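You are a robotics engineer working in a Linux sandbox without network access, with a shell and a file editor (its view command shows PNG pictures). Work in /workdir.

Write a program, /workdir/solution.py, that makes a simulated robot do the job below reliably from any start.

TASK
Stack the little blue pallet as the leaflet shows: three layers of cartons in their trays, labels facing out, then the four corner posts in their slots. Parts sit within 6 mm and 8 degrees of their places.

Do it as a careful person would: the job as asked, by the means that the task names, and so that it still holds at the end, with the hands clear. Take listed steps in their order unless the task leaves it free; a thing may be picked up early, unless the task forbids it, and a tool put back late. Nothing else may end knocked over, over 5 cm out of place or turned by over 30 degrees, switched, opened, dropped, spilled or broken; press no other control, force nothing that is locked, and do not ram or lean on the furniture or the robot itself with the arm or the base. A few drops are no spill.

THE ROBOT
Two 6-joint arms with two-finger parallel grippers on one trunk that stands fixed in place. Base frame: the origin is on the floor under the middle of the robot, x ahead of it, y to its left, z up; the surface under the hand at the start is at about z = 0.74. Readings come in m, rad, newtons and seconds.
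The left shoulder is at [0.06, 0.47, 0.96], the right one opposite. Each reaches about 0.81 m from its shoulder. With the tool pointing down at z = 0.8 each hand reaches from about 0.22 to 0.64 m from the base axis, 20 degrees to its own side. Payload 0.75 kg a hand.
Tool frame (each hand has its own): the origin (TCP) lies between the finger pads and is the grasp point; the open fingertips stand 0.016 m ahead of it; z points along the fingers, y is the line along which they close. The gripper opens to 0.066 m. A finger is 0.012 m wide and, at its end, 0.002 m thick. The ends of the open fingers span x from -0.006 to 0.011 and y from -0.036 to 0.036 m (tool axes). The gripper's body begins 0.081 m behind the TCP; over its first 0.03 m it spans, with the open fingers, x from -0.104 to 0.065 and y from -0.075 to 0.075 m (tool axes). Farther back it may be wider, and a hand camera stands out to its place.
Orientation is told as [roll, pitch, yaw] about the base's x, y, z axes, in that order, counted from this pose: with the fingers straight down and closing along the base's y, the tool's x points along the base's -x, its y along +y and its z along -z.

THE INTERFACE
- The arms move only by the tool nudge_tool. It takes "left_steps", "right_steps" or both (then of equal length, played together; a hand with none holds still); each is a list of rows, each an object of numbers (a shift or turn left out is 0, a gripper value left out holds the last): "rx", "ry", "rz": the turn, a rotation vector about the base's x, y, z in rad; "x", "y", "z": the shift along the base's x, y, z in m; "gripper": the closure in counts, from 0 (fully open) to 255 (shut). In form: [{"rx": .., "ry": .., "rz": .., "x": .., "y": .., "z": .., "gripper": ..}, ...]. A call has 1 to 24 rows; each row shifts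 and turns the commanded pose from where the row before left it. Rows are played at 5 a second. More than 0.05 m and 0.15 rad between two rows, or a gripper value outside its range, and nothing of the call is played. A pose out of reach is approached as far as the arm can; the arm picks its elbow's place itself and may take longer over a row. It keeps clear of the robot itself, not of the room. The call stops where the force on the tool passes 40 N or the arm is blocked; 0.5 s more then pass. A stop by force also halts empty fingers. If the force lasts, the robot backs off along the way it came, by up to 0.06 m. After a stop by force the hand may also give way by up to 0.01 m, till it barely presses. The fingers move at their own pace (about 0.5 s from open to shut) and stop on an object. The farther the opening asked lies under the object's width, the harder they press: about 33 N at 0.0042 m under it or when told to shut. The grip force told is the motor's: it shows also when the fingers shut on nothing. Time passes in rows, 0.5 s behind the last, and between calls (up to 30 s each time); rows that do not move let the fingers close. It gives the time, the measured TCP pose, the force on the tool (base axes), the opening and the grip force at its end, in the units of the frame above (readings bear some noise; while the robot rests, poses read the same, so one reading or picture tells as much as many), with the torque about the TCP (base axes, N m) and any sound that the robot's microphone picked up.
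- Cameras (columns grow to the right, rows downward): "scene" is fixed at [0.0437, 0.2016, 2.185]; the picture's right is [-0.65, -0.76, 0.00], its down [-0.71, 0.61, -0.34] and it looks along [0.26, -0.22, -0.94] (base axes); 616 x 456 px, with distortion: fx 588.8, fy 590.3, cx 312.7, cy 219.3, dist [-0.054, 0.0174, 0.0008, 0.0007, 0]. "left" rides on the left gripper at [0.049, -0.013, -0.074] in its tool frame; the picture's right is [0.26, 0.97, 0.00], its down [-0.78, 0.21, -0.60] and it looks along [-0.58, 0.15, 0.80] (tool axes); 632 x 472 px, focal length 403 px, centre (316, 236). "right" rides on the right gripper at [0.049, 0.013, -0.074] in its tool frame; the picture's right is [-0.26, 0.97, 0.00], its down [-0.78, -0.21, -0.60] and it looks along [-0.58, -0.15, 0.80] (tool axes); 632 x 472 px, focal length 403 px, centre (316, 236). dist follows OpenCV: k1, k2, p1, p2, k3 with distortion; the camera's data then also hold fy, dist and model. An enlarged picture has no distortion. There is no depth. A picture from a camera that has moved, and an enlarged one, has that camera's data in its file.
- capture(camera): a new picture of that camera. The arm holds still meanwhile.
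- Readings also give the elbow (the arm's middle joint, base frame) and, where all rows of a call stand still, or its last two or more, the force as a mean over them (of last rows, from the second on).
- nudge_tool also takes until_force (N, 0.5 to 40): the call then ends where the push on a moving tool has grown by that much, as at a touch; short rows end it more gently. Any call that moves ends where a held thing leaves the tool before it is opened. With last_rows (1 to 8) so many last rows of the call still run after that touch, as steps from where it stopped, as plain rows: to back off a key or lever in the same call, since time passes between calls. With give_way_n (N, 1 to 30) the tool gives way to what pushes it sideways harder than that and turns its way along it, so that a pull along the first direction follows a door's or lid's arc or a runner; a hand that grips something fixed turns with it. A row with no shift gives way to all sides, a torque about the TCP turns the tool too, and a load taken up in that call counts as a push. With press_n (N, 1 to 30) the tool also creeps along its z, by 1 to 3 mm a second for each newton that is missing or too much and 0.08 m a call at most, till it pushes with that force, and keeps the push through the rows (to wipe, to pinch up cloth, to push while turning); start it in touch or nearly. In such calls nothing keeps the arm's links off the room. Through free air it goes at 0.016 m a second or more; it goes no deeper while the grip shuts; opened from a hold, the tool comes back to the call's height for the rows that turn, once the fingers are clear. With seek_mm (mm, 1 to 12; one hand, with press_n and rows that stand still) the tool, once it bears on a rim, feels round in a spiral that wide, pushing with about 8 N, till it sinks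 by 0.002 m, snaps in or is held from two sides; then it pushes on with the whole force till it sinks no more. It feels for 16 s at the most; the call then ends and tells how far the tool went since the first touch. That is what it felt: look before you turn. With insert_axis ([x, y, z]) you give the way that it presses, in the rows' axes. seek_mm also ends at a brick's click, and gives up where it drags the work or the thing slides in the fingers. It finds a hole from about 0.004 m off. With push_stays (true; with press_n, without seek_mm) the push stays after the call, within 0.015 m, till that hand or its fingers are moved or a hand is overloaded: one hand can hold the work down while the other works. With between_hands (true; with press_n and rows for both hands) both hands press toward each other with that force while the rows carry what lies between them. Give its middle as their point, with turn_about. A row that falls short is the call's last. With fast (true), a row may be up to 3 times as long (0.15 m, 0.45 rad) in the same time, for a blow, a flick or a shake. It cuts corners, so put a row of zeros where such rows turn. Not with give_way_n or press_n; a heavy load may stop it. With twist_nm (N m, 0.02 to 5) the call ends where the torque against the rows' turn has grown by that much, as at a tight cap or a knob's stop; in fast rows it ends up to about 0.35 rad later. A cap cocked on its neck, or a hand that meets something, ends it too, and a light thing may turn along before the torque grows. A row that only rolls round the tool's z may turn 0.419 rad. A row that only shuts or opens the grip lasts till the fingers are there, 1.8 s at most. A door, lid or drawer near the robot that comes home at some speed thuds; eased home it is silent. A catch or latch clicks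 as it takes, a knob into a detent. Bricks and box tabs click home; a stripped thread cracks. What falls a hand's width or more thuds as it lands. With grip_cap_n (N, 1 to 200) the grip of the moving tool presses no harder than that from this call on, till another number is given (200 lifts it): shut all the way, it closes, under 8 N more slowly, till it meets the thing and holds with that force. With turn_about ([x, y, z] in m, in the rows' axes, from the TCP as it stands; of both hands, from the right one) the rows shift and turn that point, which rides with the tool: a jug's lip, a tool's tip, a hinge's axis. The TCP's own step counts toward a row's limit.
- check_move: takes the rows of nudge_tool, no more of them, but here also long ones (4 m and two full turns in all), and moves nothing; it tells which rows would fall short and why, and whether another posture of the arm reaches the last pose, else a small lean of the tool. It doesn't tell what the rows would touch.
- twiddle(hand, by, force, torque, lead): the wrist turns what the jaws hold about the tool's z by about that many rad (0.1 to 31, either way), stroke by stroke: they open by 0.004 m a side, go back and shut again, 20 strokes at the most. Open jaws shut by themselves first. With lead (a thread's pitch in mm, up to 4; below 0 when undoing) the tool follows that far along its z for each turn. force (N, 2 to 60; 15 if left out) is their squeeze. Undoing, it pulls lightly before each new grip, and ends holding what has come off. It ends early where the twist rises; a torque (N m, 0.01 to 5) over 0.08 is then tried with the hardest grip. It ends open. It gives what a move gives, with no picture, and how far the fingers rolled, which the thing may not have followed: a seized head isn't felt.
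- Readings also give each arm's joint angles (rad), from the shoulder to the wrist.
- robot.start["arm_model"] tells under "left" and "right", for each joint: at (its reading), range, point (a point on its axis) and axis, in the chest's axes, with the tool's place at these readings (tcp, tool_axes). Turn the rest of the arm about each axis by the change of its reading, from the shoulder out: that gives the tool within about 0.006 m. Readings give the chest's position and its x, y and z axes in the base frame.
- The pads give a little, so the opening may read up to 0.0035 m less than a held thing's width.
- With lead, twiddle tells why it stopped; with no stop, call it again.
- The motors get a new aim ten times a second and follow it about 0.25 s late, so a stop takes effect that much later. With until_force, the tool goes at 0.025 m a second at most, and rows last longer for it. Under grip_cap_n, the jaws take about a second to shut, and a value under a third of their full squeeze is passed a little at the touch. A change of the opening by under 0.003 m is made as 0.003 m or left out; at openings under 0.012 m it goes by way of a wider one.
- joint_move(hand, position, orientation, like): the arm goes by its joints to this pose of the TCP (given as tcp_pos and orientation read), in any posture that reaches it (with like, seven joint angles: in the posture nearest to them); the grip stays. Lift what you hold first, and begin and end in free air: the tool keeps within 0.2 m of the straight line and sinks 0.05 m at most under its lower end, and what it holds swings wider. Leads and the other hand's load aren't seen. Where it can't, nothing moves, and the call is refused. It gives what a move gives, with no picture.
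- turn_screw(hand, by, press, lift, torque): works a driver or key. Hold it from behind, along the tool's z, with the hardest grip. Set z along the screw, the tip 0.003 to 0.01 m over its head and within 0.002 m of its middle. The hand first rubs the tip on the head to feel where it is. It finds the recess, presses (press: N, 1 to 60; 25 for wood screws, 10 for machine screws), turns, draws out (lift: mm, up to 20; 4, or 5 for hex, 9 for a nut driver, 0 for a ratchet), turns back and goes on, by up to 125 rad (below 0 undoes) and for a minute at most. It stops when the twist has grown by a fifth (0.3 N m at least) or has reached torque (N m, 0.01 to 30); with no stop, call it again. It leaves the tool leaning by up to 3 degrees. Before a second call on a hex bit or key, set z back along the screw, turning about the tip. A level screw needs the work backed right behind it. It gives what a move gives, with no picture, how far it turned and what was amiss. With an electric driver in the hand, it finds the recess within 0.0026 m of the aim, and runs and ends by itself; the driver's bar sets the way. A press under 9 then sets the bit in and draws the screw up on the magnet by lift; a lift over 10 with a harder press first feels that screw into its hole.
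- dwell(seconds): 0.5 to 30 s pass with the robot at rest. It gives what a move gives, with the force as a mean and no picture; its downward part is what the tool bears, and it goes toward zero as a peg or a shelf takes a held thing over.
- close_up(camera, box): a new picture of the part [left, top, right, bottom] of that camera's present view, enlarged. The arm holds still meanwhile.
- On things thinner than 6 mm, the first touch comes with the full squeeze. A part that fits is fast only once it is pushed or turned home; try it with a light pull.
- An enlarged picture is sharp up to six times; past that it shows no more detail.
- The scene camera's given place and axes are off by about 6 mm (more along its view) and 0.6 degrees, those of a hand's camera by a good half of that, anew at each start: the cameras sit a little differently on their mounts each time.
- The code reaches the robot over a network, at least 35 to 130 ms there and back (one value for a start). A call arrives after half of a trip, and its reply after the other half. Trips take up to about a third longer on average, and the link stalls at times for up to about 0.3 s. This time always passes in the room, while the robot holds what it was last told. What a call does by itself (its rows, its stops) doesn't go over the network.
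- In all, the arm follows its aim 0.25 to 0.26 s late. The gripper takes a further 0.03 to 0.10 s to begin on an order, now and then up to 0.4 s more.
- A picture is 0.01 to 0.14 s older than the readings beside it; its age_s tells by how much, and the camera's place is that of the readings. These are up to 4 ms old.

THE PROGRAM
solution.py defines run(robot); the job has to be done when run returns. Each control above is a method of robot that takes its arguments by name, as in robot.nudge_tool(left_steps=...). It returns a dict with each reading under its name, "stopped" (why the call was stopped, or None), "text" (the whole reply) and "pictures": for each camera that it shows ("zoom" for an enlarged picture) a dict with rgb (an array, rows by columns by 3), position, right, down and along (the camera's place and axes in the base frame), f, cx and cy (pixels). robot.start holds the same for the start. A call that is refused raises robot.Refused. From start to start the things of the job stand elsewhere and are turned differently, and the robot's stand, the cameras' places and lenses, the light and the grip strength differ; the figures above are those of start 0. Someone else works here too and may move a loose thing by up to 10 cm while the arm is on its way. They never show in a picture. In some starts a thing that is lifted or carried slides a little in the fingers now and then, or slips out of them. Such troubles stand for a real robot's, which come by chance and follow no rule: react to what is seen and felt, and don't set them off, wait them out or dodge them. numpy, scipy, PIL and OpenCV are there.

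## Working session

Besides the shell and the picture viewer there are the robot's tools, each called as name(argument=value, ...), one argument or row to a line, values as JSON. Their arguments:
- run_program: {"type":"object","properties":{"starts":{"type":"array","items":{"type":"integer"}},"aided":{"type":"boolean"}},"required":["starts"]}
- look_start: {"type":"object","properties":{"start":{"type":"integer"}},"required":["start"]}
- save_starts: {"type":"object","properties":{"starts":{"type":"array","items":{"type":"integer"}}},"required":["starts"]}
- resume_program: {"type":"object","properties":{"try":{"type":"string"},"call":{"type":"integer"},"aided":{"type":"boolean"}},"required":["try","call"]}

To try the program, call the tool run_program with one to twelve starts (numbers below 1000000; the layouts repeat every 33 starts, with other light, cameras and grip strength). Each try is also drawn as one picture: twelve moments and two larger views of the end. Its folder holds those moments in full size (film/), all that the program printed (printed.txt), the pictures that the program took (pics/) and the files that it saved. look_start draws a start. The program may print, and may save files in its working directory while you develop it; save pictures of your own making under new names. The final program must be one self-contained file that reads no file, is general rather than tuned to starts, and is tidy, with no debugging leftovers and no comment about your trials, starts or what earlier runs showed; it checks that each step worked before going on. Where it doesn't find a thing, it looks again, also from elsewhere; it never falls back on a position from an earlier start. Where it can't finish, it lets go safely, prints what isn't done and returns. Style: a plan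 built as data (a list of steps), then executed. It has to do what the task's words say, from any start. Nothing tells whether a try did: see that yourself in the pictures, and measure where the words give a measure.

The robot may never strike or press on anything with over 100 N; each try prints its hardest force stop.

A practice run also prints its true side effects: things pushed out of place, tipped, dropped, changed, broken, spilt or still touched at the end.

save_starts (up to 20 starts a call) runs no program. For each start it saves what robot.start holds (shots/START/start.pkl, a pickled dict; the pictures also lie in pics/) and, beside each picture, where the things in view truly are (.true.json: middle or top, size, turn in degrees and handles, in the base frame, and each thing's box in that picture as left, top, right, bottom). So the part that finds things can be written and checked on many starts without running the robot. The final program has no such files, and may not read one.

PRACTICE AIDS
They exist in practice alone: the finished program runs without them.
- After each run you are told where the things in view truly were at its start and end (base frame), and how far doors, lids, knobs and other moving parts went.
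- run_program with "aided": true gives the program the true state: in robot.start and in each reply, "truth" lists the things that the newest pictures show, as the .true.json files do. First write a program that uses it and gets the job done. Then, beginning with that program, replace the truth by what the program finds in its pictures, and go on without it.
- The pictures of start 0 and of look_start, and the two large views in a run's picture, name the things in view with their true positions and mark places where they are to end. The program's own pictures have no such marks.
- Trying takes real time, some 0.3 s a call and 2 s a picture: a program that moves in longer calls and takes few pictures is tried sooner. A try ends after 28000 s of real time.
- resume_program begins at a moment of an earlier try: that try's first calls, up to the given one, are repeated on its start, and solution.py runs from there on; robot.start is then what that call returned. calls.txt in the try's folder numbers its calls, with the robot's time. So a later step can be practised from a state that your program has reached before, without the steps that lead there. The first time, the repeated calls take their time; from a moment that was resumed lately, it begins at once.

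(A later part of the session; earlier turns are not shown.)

```bash
cd /workdir && cat src/05_arm.py src/06_cell.py
```

```text
# ---------------------------------------------------------------- moving a soft arm

SAG = np.array([[0, -0.2, -0.5, 0, -0.1, 0], [0, -0.11, 0, 0, 0, 0]]) * DEG
FRICTION = np.array([[0.13, 0.35, 0.42, 0.13, 0.12, 0.14], [0, 0.06, 0, 0, 0, 0]]) * DEG
ROW_SHIFT, ROW_TURN, CALL_ROWS = 0.049, 0.148, 24
BRISK, CAREFUL, GENTLE = 0.044, 0.018, 0.007
PARKED = np.array([-0.68, -0.27, 1.81, 0, 1.61, 0])
DRAWN_IN = np.array([0.7, -1.0, 2.4, 0, 1.4, 0])
RISES = np.array([[0, -1, 0, 0, 0.8, 0], [0, -1, 0, 0, 0, 0], [0, -1, 0.8, 0, 0.2, 0]])


class Arm(Node):
    """An arm: its node holds the offsets between the joints' readings and their true angles.

    Its parent is the true place of the shoulder; the camera's mount and what it holds are its children.
    """

    def __init__(self, belief, robot, hand):
        self.robot, self.hand, self.offsets = robot, hand, np.zeros(6)
        shoulder = Node(belief, None, SHOULDERS[hand], doubt(5, 3, 0.35, 0.2))
        super().__init__(belief, shoulder, None, np.full(6, 2.2 * DEG))
        self.mount = Node(belief, self, camera_mount(hand), doubt(4, 4, 0.4, 0.4))
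        self.camera = Node(belief, self.mount, shift(), doubt(0.15, 0.15, 0.03, 0.03))
        self.read(robot.start)
        self.aim, self.adrift = tool_pose(hand, self.reading), True
        self.extra_lag = np.zeros((2, 6))
        self.held, self.mat_tint = None, None

    def joints(self):
        return self.reading + self.offsets

    def frames(self, joints):
        return link_frames(self.hand, joints, self.parent.local)

    def pose(self):
        return self.frames(self.joints())[-1]

    def own_twists(self):
        return np.array([adjoint(frame)[:, 3 + axis] * (HANDS[self.hand] if axis == Z else 1)
                         for frame, (axis, _) in zip(self.frames(self.joints()), JOINTS)]).T

    def correct(self, step):
        self.offsets = self.offsets + step

    def solve(self, tools, reach=REACH):
        """True joint angles for tool poses, and which of the poses can be reached."""
        joints, span = solve_joints(self.hand, SHOULDERS[self.hand] @ inverse(self.parent.local) @ tools)
        return joints, (span < reach) & ((joints > JOINT_LOW) & (joints < JOINT_HIGH)).all(-1)

    def reach(self, tool):
        joints, reached = self.solve(tool, FULL_STRETCH)
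        if not reached:
            raise Setback(f"a pose is out of the {self.hand} arm's reach")
        return joints

    def balls(self, joints, opening, load=None):
        """Centres and radii of balls that cover the arm and a load, given as points in the tool frame."""
        frames = self.frames(joints)
        points = np.vstack([*finger_points(opening)] + ([] if load is None else [load]))
        hand = np.vstack([np.c_[points, np.zeros(len(points))], hand_balls(self.hand)])
        link = grid((0,), (0,), np.linspace(0, 0.3, 7))
        centres = [carry(frames[-1], hand[:, :3]), carry(frames[1], link), carry(frames[2], link)]
        return np.concatenate(centres, -2), np.r_[hand[:, 3], np.full(2 * len(link), 0.042)]

    def load(self):
        return None if self.held is None else carry(self.held.local, OUTLINES[self.held.kind])

    def read(self, reply):
        rotation = Rotation.from_euler("xyz", reply[self.hand + "_orientation"]).as_matrix()
        self.reading = solve_joints(self.hand, compose(rotation, reply[self.hand + "_tcp_pos"]) @ DOWN)[0]
        self.opening = reply[self.hand + "_finger_gap"]

    def lag(self, reading, direction):
        """How far the motors' aim must lead the joints, for directions of travel from -1 to 1."""
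        frames, shoulder = link_frames(self.hand, reading), SHOULDERS[self.hand]
        torque = 8 * apart(frames[2], shoulder) + 12 * apart(frames[3], shoulder)
        terms = np.stack([np.ones_like(torque), torque], -1)
        learned = (self.extra_lag[0] * (1 - direction) + self.extra_lag[1] * (1 + direction)) / 2
        return terms @ SAG + terms @ FRICTION * direction + learned

    def play(self, aims, opening=None):
        rows = []
        for aim in aims:
            move = aim[:3, 3] - self.aim[:3, 3]
            spin = Rotation.from_matrix(aim[:3, :3] @ self.aim[:3, :3].T).as_rotvec()
            parts = int(max(norm(move) / ROW_SHIFT, norm(spin) / ROW_TURN)) + 1
            values = np.round(np.r_[move, spin] / parts, 9).tolist()
            rows += [dict(zip(("x", "y", "z", "rx", "ry", "rz"), values)) for _ in range(parts)]
            self.aim = aim
        if opening is not None:
            rows = rows or [{}]
            rows[0]["gripper"] = 255 if opening == 0 else float(np.clip((66.2 - opening / MM) / 0.26, 0, 255))
        calls = -(-len(rows) // CALL_ROWS)
        for part in np.array_split(np.array(rows), calls):
            reply = self.robot.nudge_tool(**{self.hand + "_steps": list(part)})
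            self.read(reply)
            if reply["stopped"]:
                self.aim, self.adrift = tool_pose(self.hand, self.reading), True
                raise Setback(f"the {self.hand} arm was stopped: {reply['stopped']}")

    def grip(self, opening):
        self.play([], opening)

    def follow(self, waypoints, pace=BRISK, opening=None, free=True):
        """Goes through true joint angles, leading each joint by its lag, and relaxes at the end."""
        if self.adrift:
            self.anchor()
        corners = np.vstack([self.reading, np.reshape(waypoints, (-1, 6)) - self.offsets])
        fine = np.vstack([np.linspace(a, b, 8, endpoint=False) for a, b in zip(corners, corners[1:])] + [corners[-1]])
        tools = tool_pose(self.hand, fine)
        turns = Rotation.from_matrix(tools[1:, :3, :3] @ tools[:-1, :3, :3].transpose(0, 2, 1)).magnitude()
        effort = np.maximum(norm(np.diff(tools[:, :3, 3], axis=0), axis=1), turns * ROW_SHIFT / ROW_TURN) / pace
        progress = np.r_[0, np.cumsum(effort + 1e-9)]
        speeds = [0.6] + [1] * int(np.ceil(progress[-1] - 1.3)) + [0.5, 0.2] if progress[-1] > 0.5 else [1]
        marks = np.cumsum(speeds) / np.sum(speeds) * progress[-1]
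        path = np.array([np.interp(marks, progress, joint) for joint in fine.T]).T
        directions = [np.zeros(6)]
        for move in np.diff(np.vstack([self.reading, path]), axis=0):
            directions.append(np.clip(directions[-1] + move / (0.08 * DEG), -1, 1))
        last = directions[-1]
        path, directions = np.vstack([path, path[-1], path[-1]]), np.array(directions[1:] + [last, 0 * last])
        self.play(tool_pose(self.hand, path + self.lag(path, directions)), opening)
        if free and not self.adrift:
            short = np.clip(path[-1] - self.reading, -0.7 * DEG, 0.7 * DEG)
            self.extra_lag = np.clip(self.extra_lag + 0.3 * short * [last < -0.99, last > 0.99], -2 * DEG, 2 * DEG)

    def anchor(self):
        """Makes the commanded pose known again, without moving the arm."""
        reading = self.reading + self.lag(self.reading, 0)
        self.aim = tool_pose(self.hand, reading)
        angles = Rotation.from_matrix((self.aim @ DOWN)[:3, :3]).as_euler("xyz")
        try:
            self.read(self.robot.joint_move(hand=self.hand, position=self.aim[:3, 3].tolist(),
                                            orientation=angles.tolist(), like=np.insert(reading, 2, 0).tolist()))
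            self.adrift = False
        except self.robot.Refused:
            self.aim = tool_pose(self.hand, self.reading)

    def glide(self, tools, pace=CAREFUL, opening=None, free=True):
        """Goes in straight lines through tool poses."""
        corners = [self.pose(), *np.reshape(tools, (-1, 4, 4))]
        for tool in corners[1:]:
            self.reach(tool)
        line = np.concatenate([between(a, b, 3) for a, b in zip(corners, corners[1:])])
        self.follow(self.solve(line)[0], pace, opening, free)

    def rise(self, height):
        """Goes straight up or, at full stretch, up about the shoulder."""
        joints, reached = self.solve(shift(z=height) @ self.pose(), FULL_STRETCH)
        self.follow(joints if reached else self.joints() + RISES[0] * height / 0.5, CAREFUL)

    def miss(self, tool, points):
        return norm(carry(self.pose(), points) - carry(tool, points), axis=1).max()

    def settle(self, tool, tolerance, points=FINGERTIP[None], tries=4):
        """Corrects the pose until points of the tool frame are within a tolerance of their places."""
        for _ in range(tries):
            if self.miss(tool, points) < tolerance:
                break
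            self.glide(tool)
        return self.miss(tool, points)

    def photograph(self, box=None):
        if box is None:
            picture = self.robot.capture(camera=self.hand)["pictures"][self.hand]
        else:
            picture = self.robot.close_up(camera=self.hand, box=box)["pictures"]["zoom"]
        rotation = (camera_pose(picture) @ inverse(camera_mount(self.hand)))[:3, :3]
        self.reading = solve_joints(self.hand, compose(rotation, tool_pose(self.hand, self.reading)[:3, 3]))[0]
        self.loosen(np.full(6, 0.02 * DEG))
        self.camera.attach(self.mount, shift(), doubt(0.15, 0.15, 0.03, 0.03))
        view = View(picture, self.camera)
        for finger in finger_points(self.opening):
            view.hide_hull(carry(self.pose(), finger), 10)
        self.mat_tint = view.mat_tint() if self.mat_tint is None else self.mat_tint
        view.classify(self.mat_tint)
        return view


# ---------------------------------------------------------------- the cell: what is where, and how to get there

ON_TABLE = doubt(2, 0.3, 0.15, 2)
ANYWHERE = doubt(60, 0.3, 0.15, 20)
DISTURBED = doubt(4, 0.3, 0.3, 4)
LABEL_SURE = 1.0


def post_seat(corner, inset, floor):
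    return turn(Z, corner * QUARTER) @ shift(inset * MM, inset * MM, floor * MM)


def around(body, radius=0.14):
    return [(middle - radius, middle + radius) for middle in body.centre()[:2]]


class Cell:
    """The arms, the cameras and the parts, with the means to look at them and travel among them."""

    def __init__(self, robot):
        self.robot, self.belief = robot, Belief()
        self.arms = {hand: Arm(self.belief, robot, hand) for hand in HANDS}
        self.scene_picture, self.mat_tint = robot.start["pictures"]["scene"], None
        self.overhead = Node(self.belief, None, camera_pose(self.scene_picture), doubt(7, 14, 0.7, 0.7))
        self.bodies = [Body(self.belief, kind, None, shift(), ANYWHERE)
                       for kind, count in INVENTORY.items() for _ in range(count)]
        for body in self.bodies:
            body.lost = True
        self.pallet, self.leaflet, self.rack = self.bodies[:3]
        self.bodies += [Body(self.belief, "post", self.rack, post_seat(corner, 41, RACK_FLOOR), doubt(1.2, 0.5, 1, 4))
                        for corner in range(4)]

    def present(self, without=()):
        return [body for body in self.bodies if body not in without and not any(b.lost for b in body.column())]

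    def missing(self):
        return [body for body in self.bodies if body.lost]

    def load(self):
        """What is on the pallet, from the top down."""
        load = [body for body in self.present([self.pallet]) if self.pallet in body.column()]
        return sorted(load, key=lambda body: -body.pose()[Z, 3])

    def laden(self):
        return any(body.parent is self.pallet for body in self.bodies)

    def top_layer(self):
        """The uppermost tray and its cartons."""
        trays = [body for body in self.load() if body.kind == "tray"][:1]
        return trays + [body for body in self.load() if body.parent in trays]

    def lose(self, body):
        body.attach(None, flattened(body.pose()), ANYWHERE)
        body.lost = True

    def scene(self, without=()):
        return [(body.shape, body.pose()) for body in self.present(without)]

    def obstacles(self, without=(), extra=()):
        """What the arms must keep clear of. A stack that is lost from sight still stands somewhere near."""
        ghost = [(TOWER, self.pallet.pose())] * (self.pallet.lost and self.laden())
        return Obstacles(self.scene([*without, *(arm.held for arm in self.arms.values())]) + list(extra) + ghost)

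    # Seeing

    def match(self, view, body, guess=None, max_reach=60):
        spread = self.belief.spread(view.camera, body) + np.diag(doubt(0.2, 0.2, 0.15, 0.15) ** 2)
        return view.match(body.shape, body.pose(), spread, self.scene([body]), guess, max_reach)

    def accept(self, view, body, match):
        seen = inverse(view.camera.pose()) @ match.pose
        if match.surprise > 30:
            body.loosen(np.abs(twist_of(inverse(body.pose()) @ match.pose)) * [1, 1, 0.3, 0.3, 0.3, 1])
        temper = inverse(np.eye(6) + match.information @ np.diag(doubt(0.12, 0.15, 0.12, 0.08) ** 2))
        self.belief.update(view.camera, body, seen, temper @ match.information, temper @ match.pull)
        body.lost, body.misses = False, 0

    def vacancy(self, view, body, pose):
        return view.vacancy(body.shape, pose, self.scene([body]))

    def measure(self, view, body, guess=None, max_reach=60):
        """Corrects the estimate by one body; False if it is plainly not there, None if that can't be told."""
        match = self.match(view, body, guess, max_reach)
        if match is None:
            return None
        if self.vacancy(view, body, match.pose) > 0.15:
            return False
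        if convincing(match, 0 if isinstance(body.parent, Arm) else 0.2):
            self.accept(view, body, match)
            return True
        return False if match.length > 0.1 and match.share < 0.45 else None

    def guesses(self, view, kind, area, ignored=(), least=0.68):
        """Rough poses of things of a kind on the table that no known body accounts for."""
        scene = self.scene(ignored)
        others, top = Obstacles(scene, table=False), SHAPES[kind].probes[0][2]
        return [guess for guess in view.detect(kind, area, least)
                if others.clearance(carry(guess, grid((0,), (0,), (0.003,)))) > 0.012
                and view.in_sight(np.vstack([carry(guess @ turn(Z, yaw), top) for yaw in (0, np.pi)]), scene).mean() > 0.3]

    def confirm(self, view, body):
        """Measures a body that matters now, allowing for a poorly known camera or a small push."""
        if self.measure(view, body, max_reach=90):
            return True
        if body.parent is None:
            guesses = self.guesses(view, body.kind, around(body, 0.07), [body], 0.5)
            if guesses and self.measure(view, body, body.nearest_twin(guesses[0])):
                return True
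        for depth, part in enumerate(body.column()):
            part.loosen(DISTURBED * 0.6 ** depth)
        return bool(self.measure(view, body, max_reach=90))

    def review(self, view):
        """Measures what shows of the pallet and its load, allowing for a push; returns the parts found."""
        found = []
        for body in filter(view.frames, [self.pallet, *self.load()]):
            outcome = self.measure(view, body, max_reach=50)
            if outcome or outcome is False and self.confirm(view, body):
                found.append(body)
        return found

    def study(self, view, done=()):
        """Measures everything else that the picture shows, and reads the labels in it."""
        eye, measured = view.camera.pose()[:3, 3], list(done)
        for body in sorted(self.present(done), key=lambda b: (b is not self.pallet, norm(b.centre() - eye))):
            if view.frames(body) and not isinstance(body.parent, Arm):
                outcome = self.measure(view, body, max_reach=16)
                measured += [body] * bool(outcome)
                if outcome is False and body.parent is None:
                    body.misses += body.kind in ("tray", *CARTONS)
                    if body.misses > 1 or self.vacancy(view, body, body.pose()) > 0.25:
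                        self.lose(body)
        for body in measured:
            if body.kind in CARTONS:
                body.label += view.label_evidence(body.pose(), self.scene())
        self.discover(view)

    def discover(self, view):
        """Looks for whatever is lost."""
        for kind in INVENTORY:
            lost = [body for body in self.missing() if body.kind == kind]
            least = 0.5 if kind == "pallet" and self.laden() else 0.68
            for guess in self.guesses(view, kind, MAT, least=least) if lost else []:
                body = min(lost, key=lambda b: apart(b.pose(), guess), default=None)
                if body is not None and self.adopt(view, body, guess):
                    lost.remove(body)

    def adopt(self, view, body, guess):
        """Tries a rough pose for a lost body and keeps it if the edges agree."""
        last, best = body.pose(), None
        quarters = (0, 1) if body is self.pallet and not self.laden() else (0,)
        guesses = [body.nearest_twin(guess) @ turn(Z, k * QUARTER) for k in quarters]
        body.lost = False
        for guess in guesses:
            body.attach(None, guess, ANYWHERE)
            match = self.match(view, body, guess, 90)
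            if convincing(match) and match.share > 0.62 and (best is None or match.share > best.share):
                best = match
        body.attach(None, last if best is None else flattened(best.pose), ANYWHERE)
        if best is None:
            body.lost = True
        else:
            self.accept(view, body, best)
            body.label = view.label_evidence(body.pose(), self.scene()) if body.kind in CARTONS else 0.0
        return not body.lost

    def overhead_view(self, area):
        whole = View(self.scene_picture, self.overhead)
        pixels = whole.project(grid(*area, (TABLE, TABLE + 0.1)))[0]
        box = np.r_[np.clip(pixels.min(0), 0, whole.size - 40), np.clip(pixels.max(0), 40, whole.size)]
        view = View(self.robot.close_up(camera="scene", box=box.astype(int).tolist())["pictures"]["zoom"], self.overhead)
        for arm in self.arms.values():
            centres, radii = arm.balls(arm.joints(), arm.opening)
            view.hide_balls(centres, radii + 0.018)
        self.mat_tint = view.mat_tint() if self.mat_tint is None else self.mat_tint
        view.classify(self.mat_tint)
        return view

    def look(self, arm, body=None):
        """Takes a picture with a hand's camera; tells whether a body is where it was thought to be."""
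        view = arm.photograph()
        found = body is not None and self.confirm(view, body)
        self.study(view, [body] * found)
        return found

    # Travelling

    def clearance(self, arm, joints, obstacles):
        return obstacles.clearance(*arm.balls(joints, arm.opening, arm.load()))

    def route(self, arm, goal):
        """The lowest way, straight in the joints but for a rise at either end, that keeps clear of everything."""
        obstacles, start = self.obstacles(), arm.joints()
        wanted = min(0.025, 0.8 * self.clearance(arm, np.array([start, goal]), obstacles).min())
        ends = []
        for end in (start, goal):
            ends.append([(0, end, 1.0)])
            for lift, (k, rise) in itertools.product((0.1, 0.2, 0.35, 0.55), enumerate(RISES)):
                via = np.clip(end + lift * rise, JOINT_LOW, JOINT_HIGH)
                room = self.clearance(arm, np.linspace(end, via, 7), obstacles).min()
                ends[-1] += [(lift + 0.15 * k, via, room - wanted)] * int(room > wanted)
        best = -np.inf, None
        for first, last in sorted(itertools.product(*ends), key=lambda pair: pair[0][0] + pair[1][0])[:120]:
            room = self.clearance(arm, np.linspace(first[1], last[1], 30), obstacles)
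            margin = min(room.min() - wanted, room[4:-4].min() - min(0.025, 2 * wanted))
            best = max(best, (margin, [first[1], last[1], goal]), key=lambda pair: pair[0])
            if margin >= 0:
                break
        if best[0] + wanted < min(0.002, wanted - 0.002):
            raise Setback(f"the {arm.hand} arm finds no clear way")
        return best[1]

    def travel(self, arm, goal, opening=None):
        for other in self.arms.values():
            if other is not arm:
                self.park(other)
        arm.follow(self.route(arm, goal), BRISK, opening)

    def park(self, arm, posture=PARKED):
        if np.abs(arm.joints() - posture).max() > 0.15:
            arm.follow(self.route(arm, posture))

    def viewpoint(self, arm, point, distance, sides, subject):
        """Joint angles from which a point shows between the fingers, if possible from one of some directions."""
        sight = np.array([-0.4, -0.11 * HANDS[arm.hand], 0.91])
        tools = np.array([fingers_at((0, 0, 0), *angles) for angles in
                          grid(np.arange(0, 360, 20), (-40, -20, 0, 20, 40), (-25, 0, 25)) * DEG])
        lines = tools[:, :3, :3] @ sight
        tools[:, :3, 3] = point - distance * lines - tools[:, :3, :3] @ arm.mount.local[:3, 3]
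        joints, reached = arm.solve(tools)
        astray = np.arccos(np.clip((-lines @ np.transpose([(0, 0, 1)] if sides is None else sides)).max(1), -1, 1))
        cost = astray + 0.2 * np.abs(joints - arm.joints()).max(1) + 0.3 * np.arccos(np.clip(-tools[:, 2, 2], -1, 1))
        obstacles = self.obstacles()
        scene = self.scene([arm.held, *(body for body in self.bodies if subject in body.column())])
        for k in [k for k in np.argsort(cost) if reached[k]]:
            free = cast(point - distance * lines[k], lines[k][None], scene)[0][0] > distance - 0.045
            if free and self.clearance(arm, joints[k], obstacles) > 0.035:
                return joints[k]
        return None

    def face(self, arm, point, distance, sides=None, subject=None):
        """Brings a hand's camera to look at a point, which may lie within a subject; tells whether there was a way."""
        for stretch in (1, 1.3, 1.7, 2.2):
            joints = self.viewpoint(arm, point, distance * stretch, sides, subject)
            if joints is not None:
                self.travel(arm, joints, None if arm.held else WIDE_OPEN)
                return True
        return False

    def inspect(self, arm, body, distance=0.24, sides=None):
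        return self.face(arm, body.centre(), distance, sides, body.column()[-1]) and self.look(arm, body)

    def nearer_arm(self, body):
        return self.arms["left" if body.centre()[Y] > 0 else "right"]

    # Taking stock

    def glance(self):
        self.study(self.overhead_view(((0.22, 1.0), (-0.66, 0.66))))

    def survey_from_above(self):
        for posture in (PARKED, DRAWN_IN):
            for arm in self.arms.values():
                self.park(arm, posture)
            self.glance()
            for middle in (0, -0.38, 0.38):
                self.study(self.overhead_view(((0.24, 0.84), (middle - 0.3, middle + 0.3))))
            if not self.missing():
                break

    def sweep(self):
        """Looks over the whole mat with the hands' cameras for as long as something is lost."""
        for distance, y, x in grid((0.4, 0.28), (-0.08, -0.3, -0.52, 0.1, 0.3, 0.5), (0.38, 0.62)):
            arm = self.arms["left" if y > 0 else "right"]
            if self.missing() and self.face(arm, np.array([x, y, TABLE]), distance):
                self.look(arm)

    def search(self):
        """Looks for what is lost: near its last place, then from above, then all over."""
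        for body in self.missing():
            arm = self.nearer_arm(body)
            if body.lost and self.face(arm, np.r_[body.centre()[:2], TABLE + 0.02], 0.33):
                self.look(arm)
        if self.missing():
            self.survey_from_above()
            self.sweep()
        for body in self.bodies:
            body.searched = body.lost

    def calibrate(self, arm):
        """Learns an arm's errors from several views of the pallet and of the larger things on its side."""
        marks = [body for body in self.present() if body.kind in ("pallet", "tray", "rack")
                 and (body is self.pallet or self.nearer_arm(body) is arm)]
        marks.sort(key=lambda body: body is self.rack)
        if not any(self.inspect(arm, body, 0.38) for body in marks):
            return False
        for k, body in enumerate(marks + marks[:1]):
            bearing = (2.2 * k + 1.6) * HANDS[arm.hand]
            self.inspect(arm, body, 0.28, [(0.5 * np.cos(bearing), 0.5 * np.sin(bearing), 0.87)])
        return True

    def survey_stack(self, arm):
        """Looks at the stack aslant until the pallet and the top layer have been seen; what never shows is lost."""
        wanted, seen, views = [self.pallet, *self.top_layer()], [], 0
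        middle = np.mean([body.centre() for body in wanted], 0) * 0.7 + self.pallet.centre() * 0.3
        toward = SHOULDERS[arm.hand][:3, 3] - middle
        bearing = np.arctan2(toward[Y], toward[X])
        bearing -= wrap(bearing - heading(self.pallet.pose()) - QUARTER / 2, QUARTER)
        for turned, slant in ((0, 0.6), (1, 0.55), (-1, 0.55), (0, 0.2)):
            side = turn(Z, bearing + turned * QUARTER) @ turn(Y, slant)
            if set(wanted) - set(seen) and self.face(arm, middle, middle[Z] - TABLE + 0.23, [side[:3, Z]], self.pallet):
                view = arm.photograph()
                found = self.review(view)
                self.study(view, found)
                seen, views = seen + found, views + 1
        gone = set(wanted) - {part for body in seen for part in body.column()} if views > 1 else ()
        for body in [body for body in gone if body.parent not in gone]:
            self.lose(body)

    def read_label(self, carton):
        for distance, up in ((0.22, 0.7), (0.3, 0.8), (0.2, 0.55)):
            if abs(carton.label) >= LABEL_SURE or carton.lost:
                break
            across = np.sqrt(1 - up ** 2) * carton.pose()[:3, Y]
            self.inspect(self.nearer_arm(carton), carton, distance, [across + [0, 0, up], -across + [0, 0, up]])
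        return abs(carton.label) >= LABEL_SURE
```

```bash
cd /workdir && cat src/07_planner.py
```

```text
# ---------------------------------------------------------------- choosing hand, grasp and place

Grasp = namedtuple("Grasp", "tool square opening cost rough")
Handling = namedtuple("Handling", "grasps width hover")
Move = namedtuple("Move", "cost arm body grasp target")
Stroke = namedtuple("Stroke", "cost arm body tools opening")
STAND_OFF = shift(z=-0.055)


def carton_grasps():
    """Across the width. Rough ones are not square to the faces and only serve to fetch a far carton."""
    grasps = []
    for yaw, along, tilt in grid((0, 180), (0, -8, 8, -16, 16, -25, 25), (0, -12, 12, -24, 24, -36, 36, -50, 50)):
        point, cost = np.array([along, 0, 19 + abs(tilt) / 25]) * MM, abs(along) / 25 + (tilt / 24) ** 2
        square = fingers_at(point, yaw * DEG, tilt * DEG)
        grasps.append(Grasp(square, square, 57 * MM, cost, False))
        if tilt in (0, 24, 36, 50) and abs(along) in (0, 25):
            for twist, skew in grid((0, -14, 14, -26, 26), (0, -12, 12, -22, 22))[1:]:
                tool = fingers_at(point, (yaw + twist) * DEG, tilt * DEG, skew * DEG)
                grasps.append(Grasp(tool, square, WIDE_OPEN, cost + 4 + (twist / 14) ** 2 + (skew / 10) ** 2, True))
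    return grasps


def tray_grasps():
    grasps = []
    for side, yaw, along, tilt in grid(range(4), (0, 180), (0, -25, 25, -48, 48), (0, -12, 12, -24, 24, -36, 36, -48, 48)):
        point = np.array([along, 69.25, 5.5 + abs(tilt) / 18]) * MM
        tool = turn(Z, side * QUARTER) @ fingers_at(point, yaw * DEG, tilt * DEG)
        grasps.append(Grasp(tool, tool, 20 * MM, abs(along) / 30 + (tilt / 24) ** 2, False))
    return grasps


def post_grasps():
    """By the top of either leg. With the rough ones the camera cannot see the foot."""
    grasps, other_leg, other_finger = [], np.eye(4)[[1, 0, 2, 3]], np.diag([1, -1, 1, 1])
    for blind, tilt in grid((0, 1), (-44, -34, -24, -12, 0, 6, 12, 18, 24, 32, 40, 48)):
        backward = max(-tilt, 0)
        point = np.array([-13.5 - 2.5 * blind - backward / 4.5, -1.5, POST_LENGTH - 12 + backward / 15]) * MM
        first = fingers_at(point, 0, tilt * DEG) if blind else fingers_at(point, np.pi, -tilt * DEG)
        for tool in (first, other_leg @ first @ other_finger):
            grasps.append(Grasp(tool, tool, 15 * MM, min(((tilt - 11) / 10) ** 2, 3 + abs(tilt) / 8),
                                bool(blind or not 0 <= tilt <= 24)))
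    return grasps


HANDLING = {"tray": Handling(tray_grasps(), 2.5 * MM, 40 * MM), "post": Handling(post_grasps(), 3 * MM, 33 * MM),
            **dict.fromkeys(CARTONS, Handling(carton_grasps(), 44 * MM, 52 * MM))}


def present_grasp(body):
    tool = inverse(body.local)
    return HANDLING[body.kind].grasps[0]._replace(tool=tool, square=tool)


class Planner:
    """Finds moves: a hand and a grasp that suit both where a part is and where it is to go."""

    def __init__(self, cell):
        self.cell, self.builder = cell, cell.arms["right"]
        self.way = []

    def costs(self, arm, body, pose, grasps, extra=(), slack=0.0):
        """How awkward each grasp is with the body at a pose: infinite if out of reach or obstructed."""
        tools = pose @ np.array([grasp.tool for grasp in grasps])
        lifted = shift(z=HANDLING[body.kind].hover * np.array([[0], [0.3], [1]])) @ tools
        joints, reached = arm.solve(np.concatenate([lifted, [tools @ STAND_OFF]]), REACH + slack)
        costs = np.full(len(grasps), np.inf)
        own, others = Obstacles([(body.shape, pose)]), self.cell.obstacles([body], extra)
        for opening in {grasp.opening for grasp in grasps}:
            chosen = np.nonzero(reached.all(0) & [grasp.opening == opening for grasp in grasps])[0]
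            if len(chosen):
                centres, radii = arm.balls(joints[:, chosen], opening)
                bulky = radii + 0.006 * (radii > 0)
                room = others.clearance(centres, bulky, 0.02).min(0)
                fits = (room > 1.5 * MM - slack / 2) & (own.clearance(centres, bulky, 0.005).min(0) > 1 * MM)
                stretch = np.clip(1 - joints[:, chosen, 2].min(0) / 0.8, 0, 1)
                costs[chosen] = np.where(fits, 2 * np.exp(-np.maximum(room, 0) / 0.004) + 2 * stretch, np.inf)
        return costs

    def allows(self, arm, body, pose, grasp):
        """Whether a grasp that was chosen before is still just about possible."""
        return np.isfinite(self.costs(arm, body, pose, [grasp], slack=0.005)[0])

    def pick_ups(self, arm, body, rough, extra=()):
        """The grasps by which an arm can take a body where it is, with their costs, best first."""
        grasps = [grasp for grasp in HANDLING[body.kind].grasps if rough or not grasp.rough]
        costs = self.costs(arm, body, body.pose(), grasps, extra) + [grasp.cost for grasp in grasps]
        return [(costs[k], grasps[k]) for k in np.argsort(costs) if np.isfinite(costs[k])]

    def best_move(self, arm, body, pick_ups, targets, extra=()):
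        moves = []
        for target in targets if pick_ups else []:
            costs = self.costs(arm, body, target, [grasp for _, grasp in pick_ups], extra)
            costs += [cost for cost, _ in pick_ups]
            moves.append(Move(costs.min(), arm, body, pick_ups[costs.argmin()][1], target))
        return cheapest(moves)

    def direct(self, body, targets):
        """The best move straight to one of some equivalent poses, or None."""
        return cheapest([self.best_move(arm, body, self.pick_ups(arm, body, False), targets)
                         for arm in self.cell.arms.values()])

    def reserved(self):
        """What the pallet will sweep on its way to the working place, and the stack that will stand there."""
        return [(SHAPES["pallet"], pose) for pose in self.way] + [(TOWER, (self.way or [self.cell.pallet.pose()])[-1])]

    def free_spots(self, body):
        """Poses on the table with room round them, those that the building arm reaches well coming first."""
        yaws = np.arange(0, 360, 30) * DEG
        spots = upright(*grid(np.arange(0.305, 0.68, 0.025), np.arange(-0.58, 0.56, 0.025), yaws).T)
        outline = OUTLINES[body.kind]
        points = carry(spots, outline[outline[:, Z] == 0] + [0, 0, 0.01])
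        room = Obstacles(self.cell.scene([body]) + self.reserved(), table=False).clearance(points, limit=0.04)
        beyond = np.abs(apart(spots, SHOULDERS[self.builder.hand]) - 0.43) - 0.12
        cost = 25 * np.maximum(beyond, 0) + 2 * apart(spots, body.pose()) + 40 * (0.04 - room)
        usable = (room > 0.018) & (points[..., X].min(1) > MAT[X][0] + 0.008) & (apart(spots, body.pose()) > 0.02)
        return spots[usable], cost[usable]

    def stop_over(self, body, targets=(), holder=None):
        """The best move to a free spot from which the body can be taken on, or None."""
        spots, costs = self.free_spots(body)
        arms = self.cell.arms.values() if holder is None else [holder]
        plain = [grasp for grasp in HANDLING[body.kind].grasps if grasp.cost < 1.4 and not grasp.rough]
        moves = []
        for arm in arms:
            if holder is None:
                pick_ups = self.pick_ups(arm, body, True)[:6]
            else:
                pick_ups = [(0, present_grasp(body))]
            if not pick_ups:
                continue
            pick_ups = [(cost, grasp._replace(tool=grasp.square), grasp) for cost, grasp in pick_ups]
            tools = spots[:, None] @ np.array([square.tool for _, square, _ in pick_ups])
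            reached = arm.solve(shift(z=HANDLING[body.kind].hover) @ tools, REACH - 0.004)[1].any(1)
            found = 0
            for k in [k for k in np.argsort(costs) if reached[k]][:150]:
                there = self.costs(arm, body, spots[k], [square for _, square, _ in pick_ups])
                there += [cost for cost, _, _ in pick_ups]
                if np.isfinite(there.min()):
                    onward = self.onward_cost(body, spots[k], plain, targets)
                    moves.append(Move(there.min() + costs[k] + onward, arm, body, pick_ups[there.argmin()][2], spots[k]))
                    found += 1 if onward < 10 else 0.15
                if found >= 6:
                    break
        return cheapest(moves)

    def onward_cost(self, body, spot, grasps, targets):
        """How hard it will be to take a body on from a spot, even beside the finished stack."""
        tower = self.reserved()[-1:]
        costs = self.costs(self.builder, body, spot, grasps, tower) + [grasp.cost for grasp in grasps]
        if len(targets) and np.isfinite(costs.min()):
            costs = costs + np.min([self.costs(self.builder, body, target, grasps) for target in targets], 0)
        if np.isfinite(costs.min()):
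            return min(costs.min(), 9)
        return 10 + min(self.costs(self.cell.arms["left"], body, spot, grasps, tower).min(), 10)

    def footprint_gaps(self, shape, way, bodies):
        """Seen from above, how near a shape comes to each of some bodies on a way."""
        swept = Obstacles([(shape, pose) for pose in way], table=False)
        outlines = (carry(body.pose(), OUTLINES[body.kind]) * [1, 1, 0] + [0, 0, TABLE + 0.01] for body in bodies)
        return np.array([swept.clearance(points, limit=0.1) for points in outlines])

    def blockers(self, way):
        """The loose things that the pallet would come near on a way, or None if a fixture is among them."""
        bodies = [body for body in self.cell.present([self.cell.pallet]) if body.parent is None]
        passing, final = (self.footprint_gaps(SHAPES["pallet"], poses, bodies) for poses in (way, way[-1:]))
        fixed = np.array([body.kind in ("rack", "leaflet") for body in bodies])
        near = np.where(fixed, (passing < 0.012) | (final < 0.06), (passing < 0.008) | (final < 0.018))
        return None if (near & fixed).any() else list(itertools.compress(bodies, near))

    def choose_way(self):
        """Picks a working place well within the building arm's reach, and the way there."""
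        start, shoulder, options = self.cell.pallet.pose(), SHOULDERS[self.builder.hand], []
        x0, y0, yaw = start[X, 3], start[Y, 3], heading(start)
        for x, y in grid(np.arange(0.355, 0.54, 0.015), np.arange(-0.3, 0, 0.015)):
            goal = upright(x, y, yaw)
            radius, front = apart(goal, shoulder), carry(goal, OUTLINES["pallet"])[:, X].min()
            if not 0.43 < radius < 0.54 or front < MAT[X][0] + 0.005:
                continue
            cramped = max(0.0, 0.09 - self.footprint_gaps(SHAPES["pallet"], [goal], [self.cell.rack])[0])
            for via in (goal, upright(x, y0, yaw), upright(x0, y, yaw)):
                way = [*between(start, via, 4), *between(via, goal, 4)]
                near = self.blockers(way)
                if near is not None:
                    cost = len(near) + sum(body.kind == "tray" for body in near) + 0.5 * (via is not goal)
                    cost += 6 * (apart(start, via) + apart(via, goal)) + 150 * cramped
                    options.append((cost + 30 * max(0, radius - 0.475) + 150 * max(0, radius - 0.5), way))
        if not options:
            raise GiveUp("there is no room for the pallet within reach")
        self.way = min(options, key=lambda option: option[0])[1]

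    def stroke(self, body, goal):
        """The best way to draw a body to a goal with the fingertips pressed on its top, or None."""
        start, obstacles = body.pose(), self.cell.obstacles([body])
        travel = (goal - start)[:3, 3]
        ahead = travel / norm(travel)
        if body is self.cell.pallet:
            spots, opening = np.outer((0.02, 0, 0.04, 0.06), ahead), 0.05
        else:
            spots, opening = grid((0, -0.024, 0.024), (0, -0.005, 0.005)) @ start[:3, :2].T, 0.0
        top = start[:3, 3] + [0, 0, body.shape.high[:, Z].max()]
        along = shift(*np.outer(travel + 0.008 * ahead, np.linspace(0, 1, 5)))
        angles = grid(np.arange(0, 61, 5), (0, -10, 10, -20, 20, -30, 30, -45, 45)) * DEG
        costs = (30 * norm(spots - spots[0], axis=1)[:, None] + np.abs(angles).sum(1)).ravel()
        strokes = []
        for arm in self.cell.arms.values():
            outward = top - SHOULDERS[arm.hand][:3, 3]
            hands = [fingers_at(top + [0, 0, 0.005 * np.sin(tilt)], np.arctan2(outward[Y], outward[X]) + turned, tilt)
                     for tilt, turned in angles]
            tools = along @ (shift(*spots.T)[:, None] @ np.array(hands)).reshape(-1, 1, 4, 4)
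            joints, reached = arm.solve(np.concatenate([tools, shift(z=0.04) @ tools[:, :1]], 1), REACH + 0.004)
            total = costs + 3 * np.clip(1 - joints[..., 2].min(1) / 0.8, 0, 1) + (arm is not self.builder)
            for k in [k for k in np.argsort(total) if reached[k].all()][:120]:
                if obstacles.clearance(*arm.balls(joints[k], opening)).min() > 0.007:
                    strokes.append(Stroke(total[k], arm, body, tools[k], opening))
                    break
        return cheapest(strokes)

    def draw_in(self, carton):
        """The best stroke that brings a far carton to where it can be taken, or at least nearer, or None."""
        start, others = carton.pose(), [body for body in self.cell.present([carton]) if body.parent is None]
        room = np.minimum(0.006, 0.8 * self.footprint_gaps(carton.shape, [start], others))
        plain = [grasp for grasp in HANDLING[carton.kind].grasps if not grasp.rough]
        options = []
        for length, bearing in grid((0.04, 0.07, 0.1, 0.14), np.arange(0, 360, 20) * DEG):
            goal = shift(length * np.cos(bearing), length * np.sin(bearing)) @ start
            far, was = (min(apart(pose, shoulder) for shoulder in SHOULDERS.values()) for pose in (goal, start))
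            if far < was + 0.01 and (self.footprint_gaps(carton.shape, between(start, goal, 5), others) > room).all():
                taking = min((self.costs(arm, carton, goal, plain, slack=-0.008) + [grasp.cost for grasp in plain]).min()
                             for arm in self.cell.arms.values())
                if np.isfinite(taking) or far < was - 0.02:
                    options.append((min(taking, 15) + 40 * (far - was) + 20 * length, goal))
        strokes = (self.stroke(carton, goal) for _, goal in sorted(options, key=lambda option: option[0]))
        return next((stroke for stroke in strokes if stroke is not None), None)


def cheapest(moves):
    return min((move for move in moves if move is not None and np.isfinite(move.cost)),
               key=lambda move: move.cost, default=None)


def first_move(moves):
    move = next((move for move in moves if move is not None), None)
    if move is None:
        raise Setback("no hand can take the part")
    return move
```

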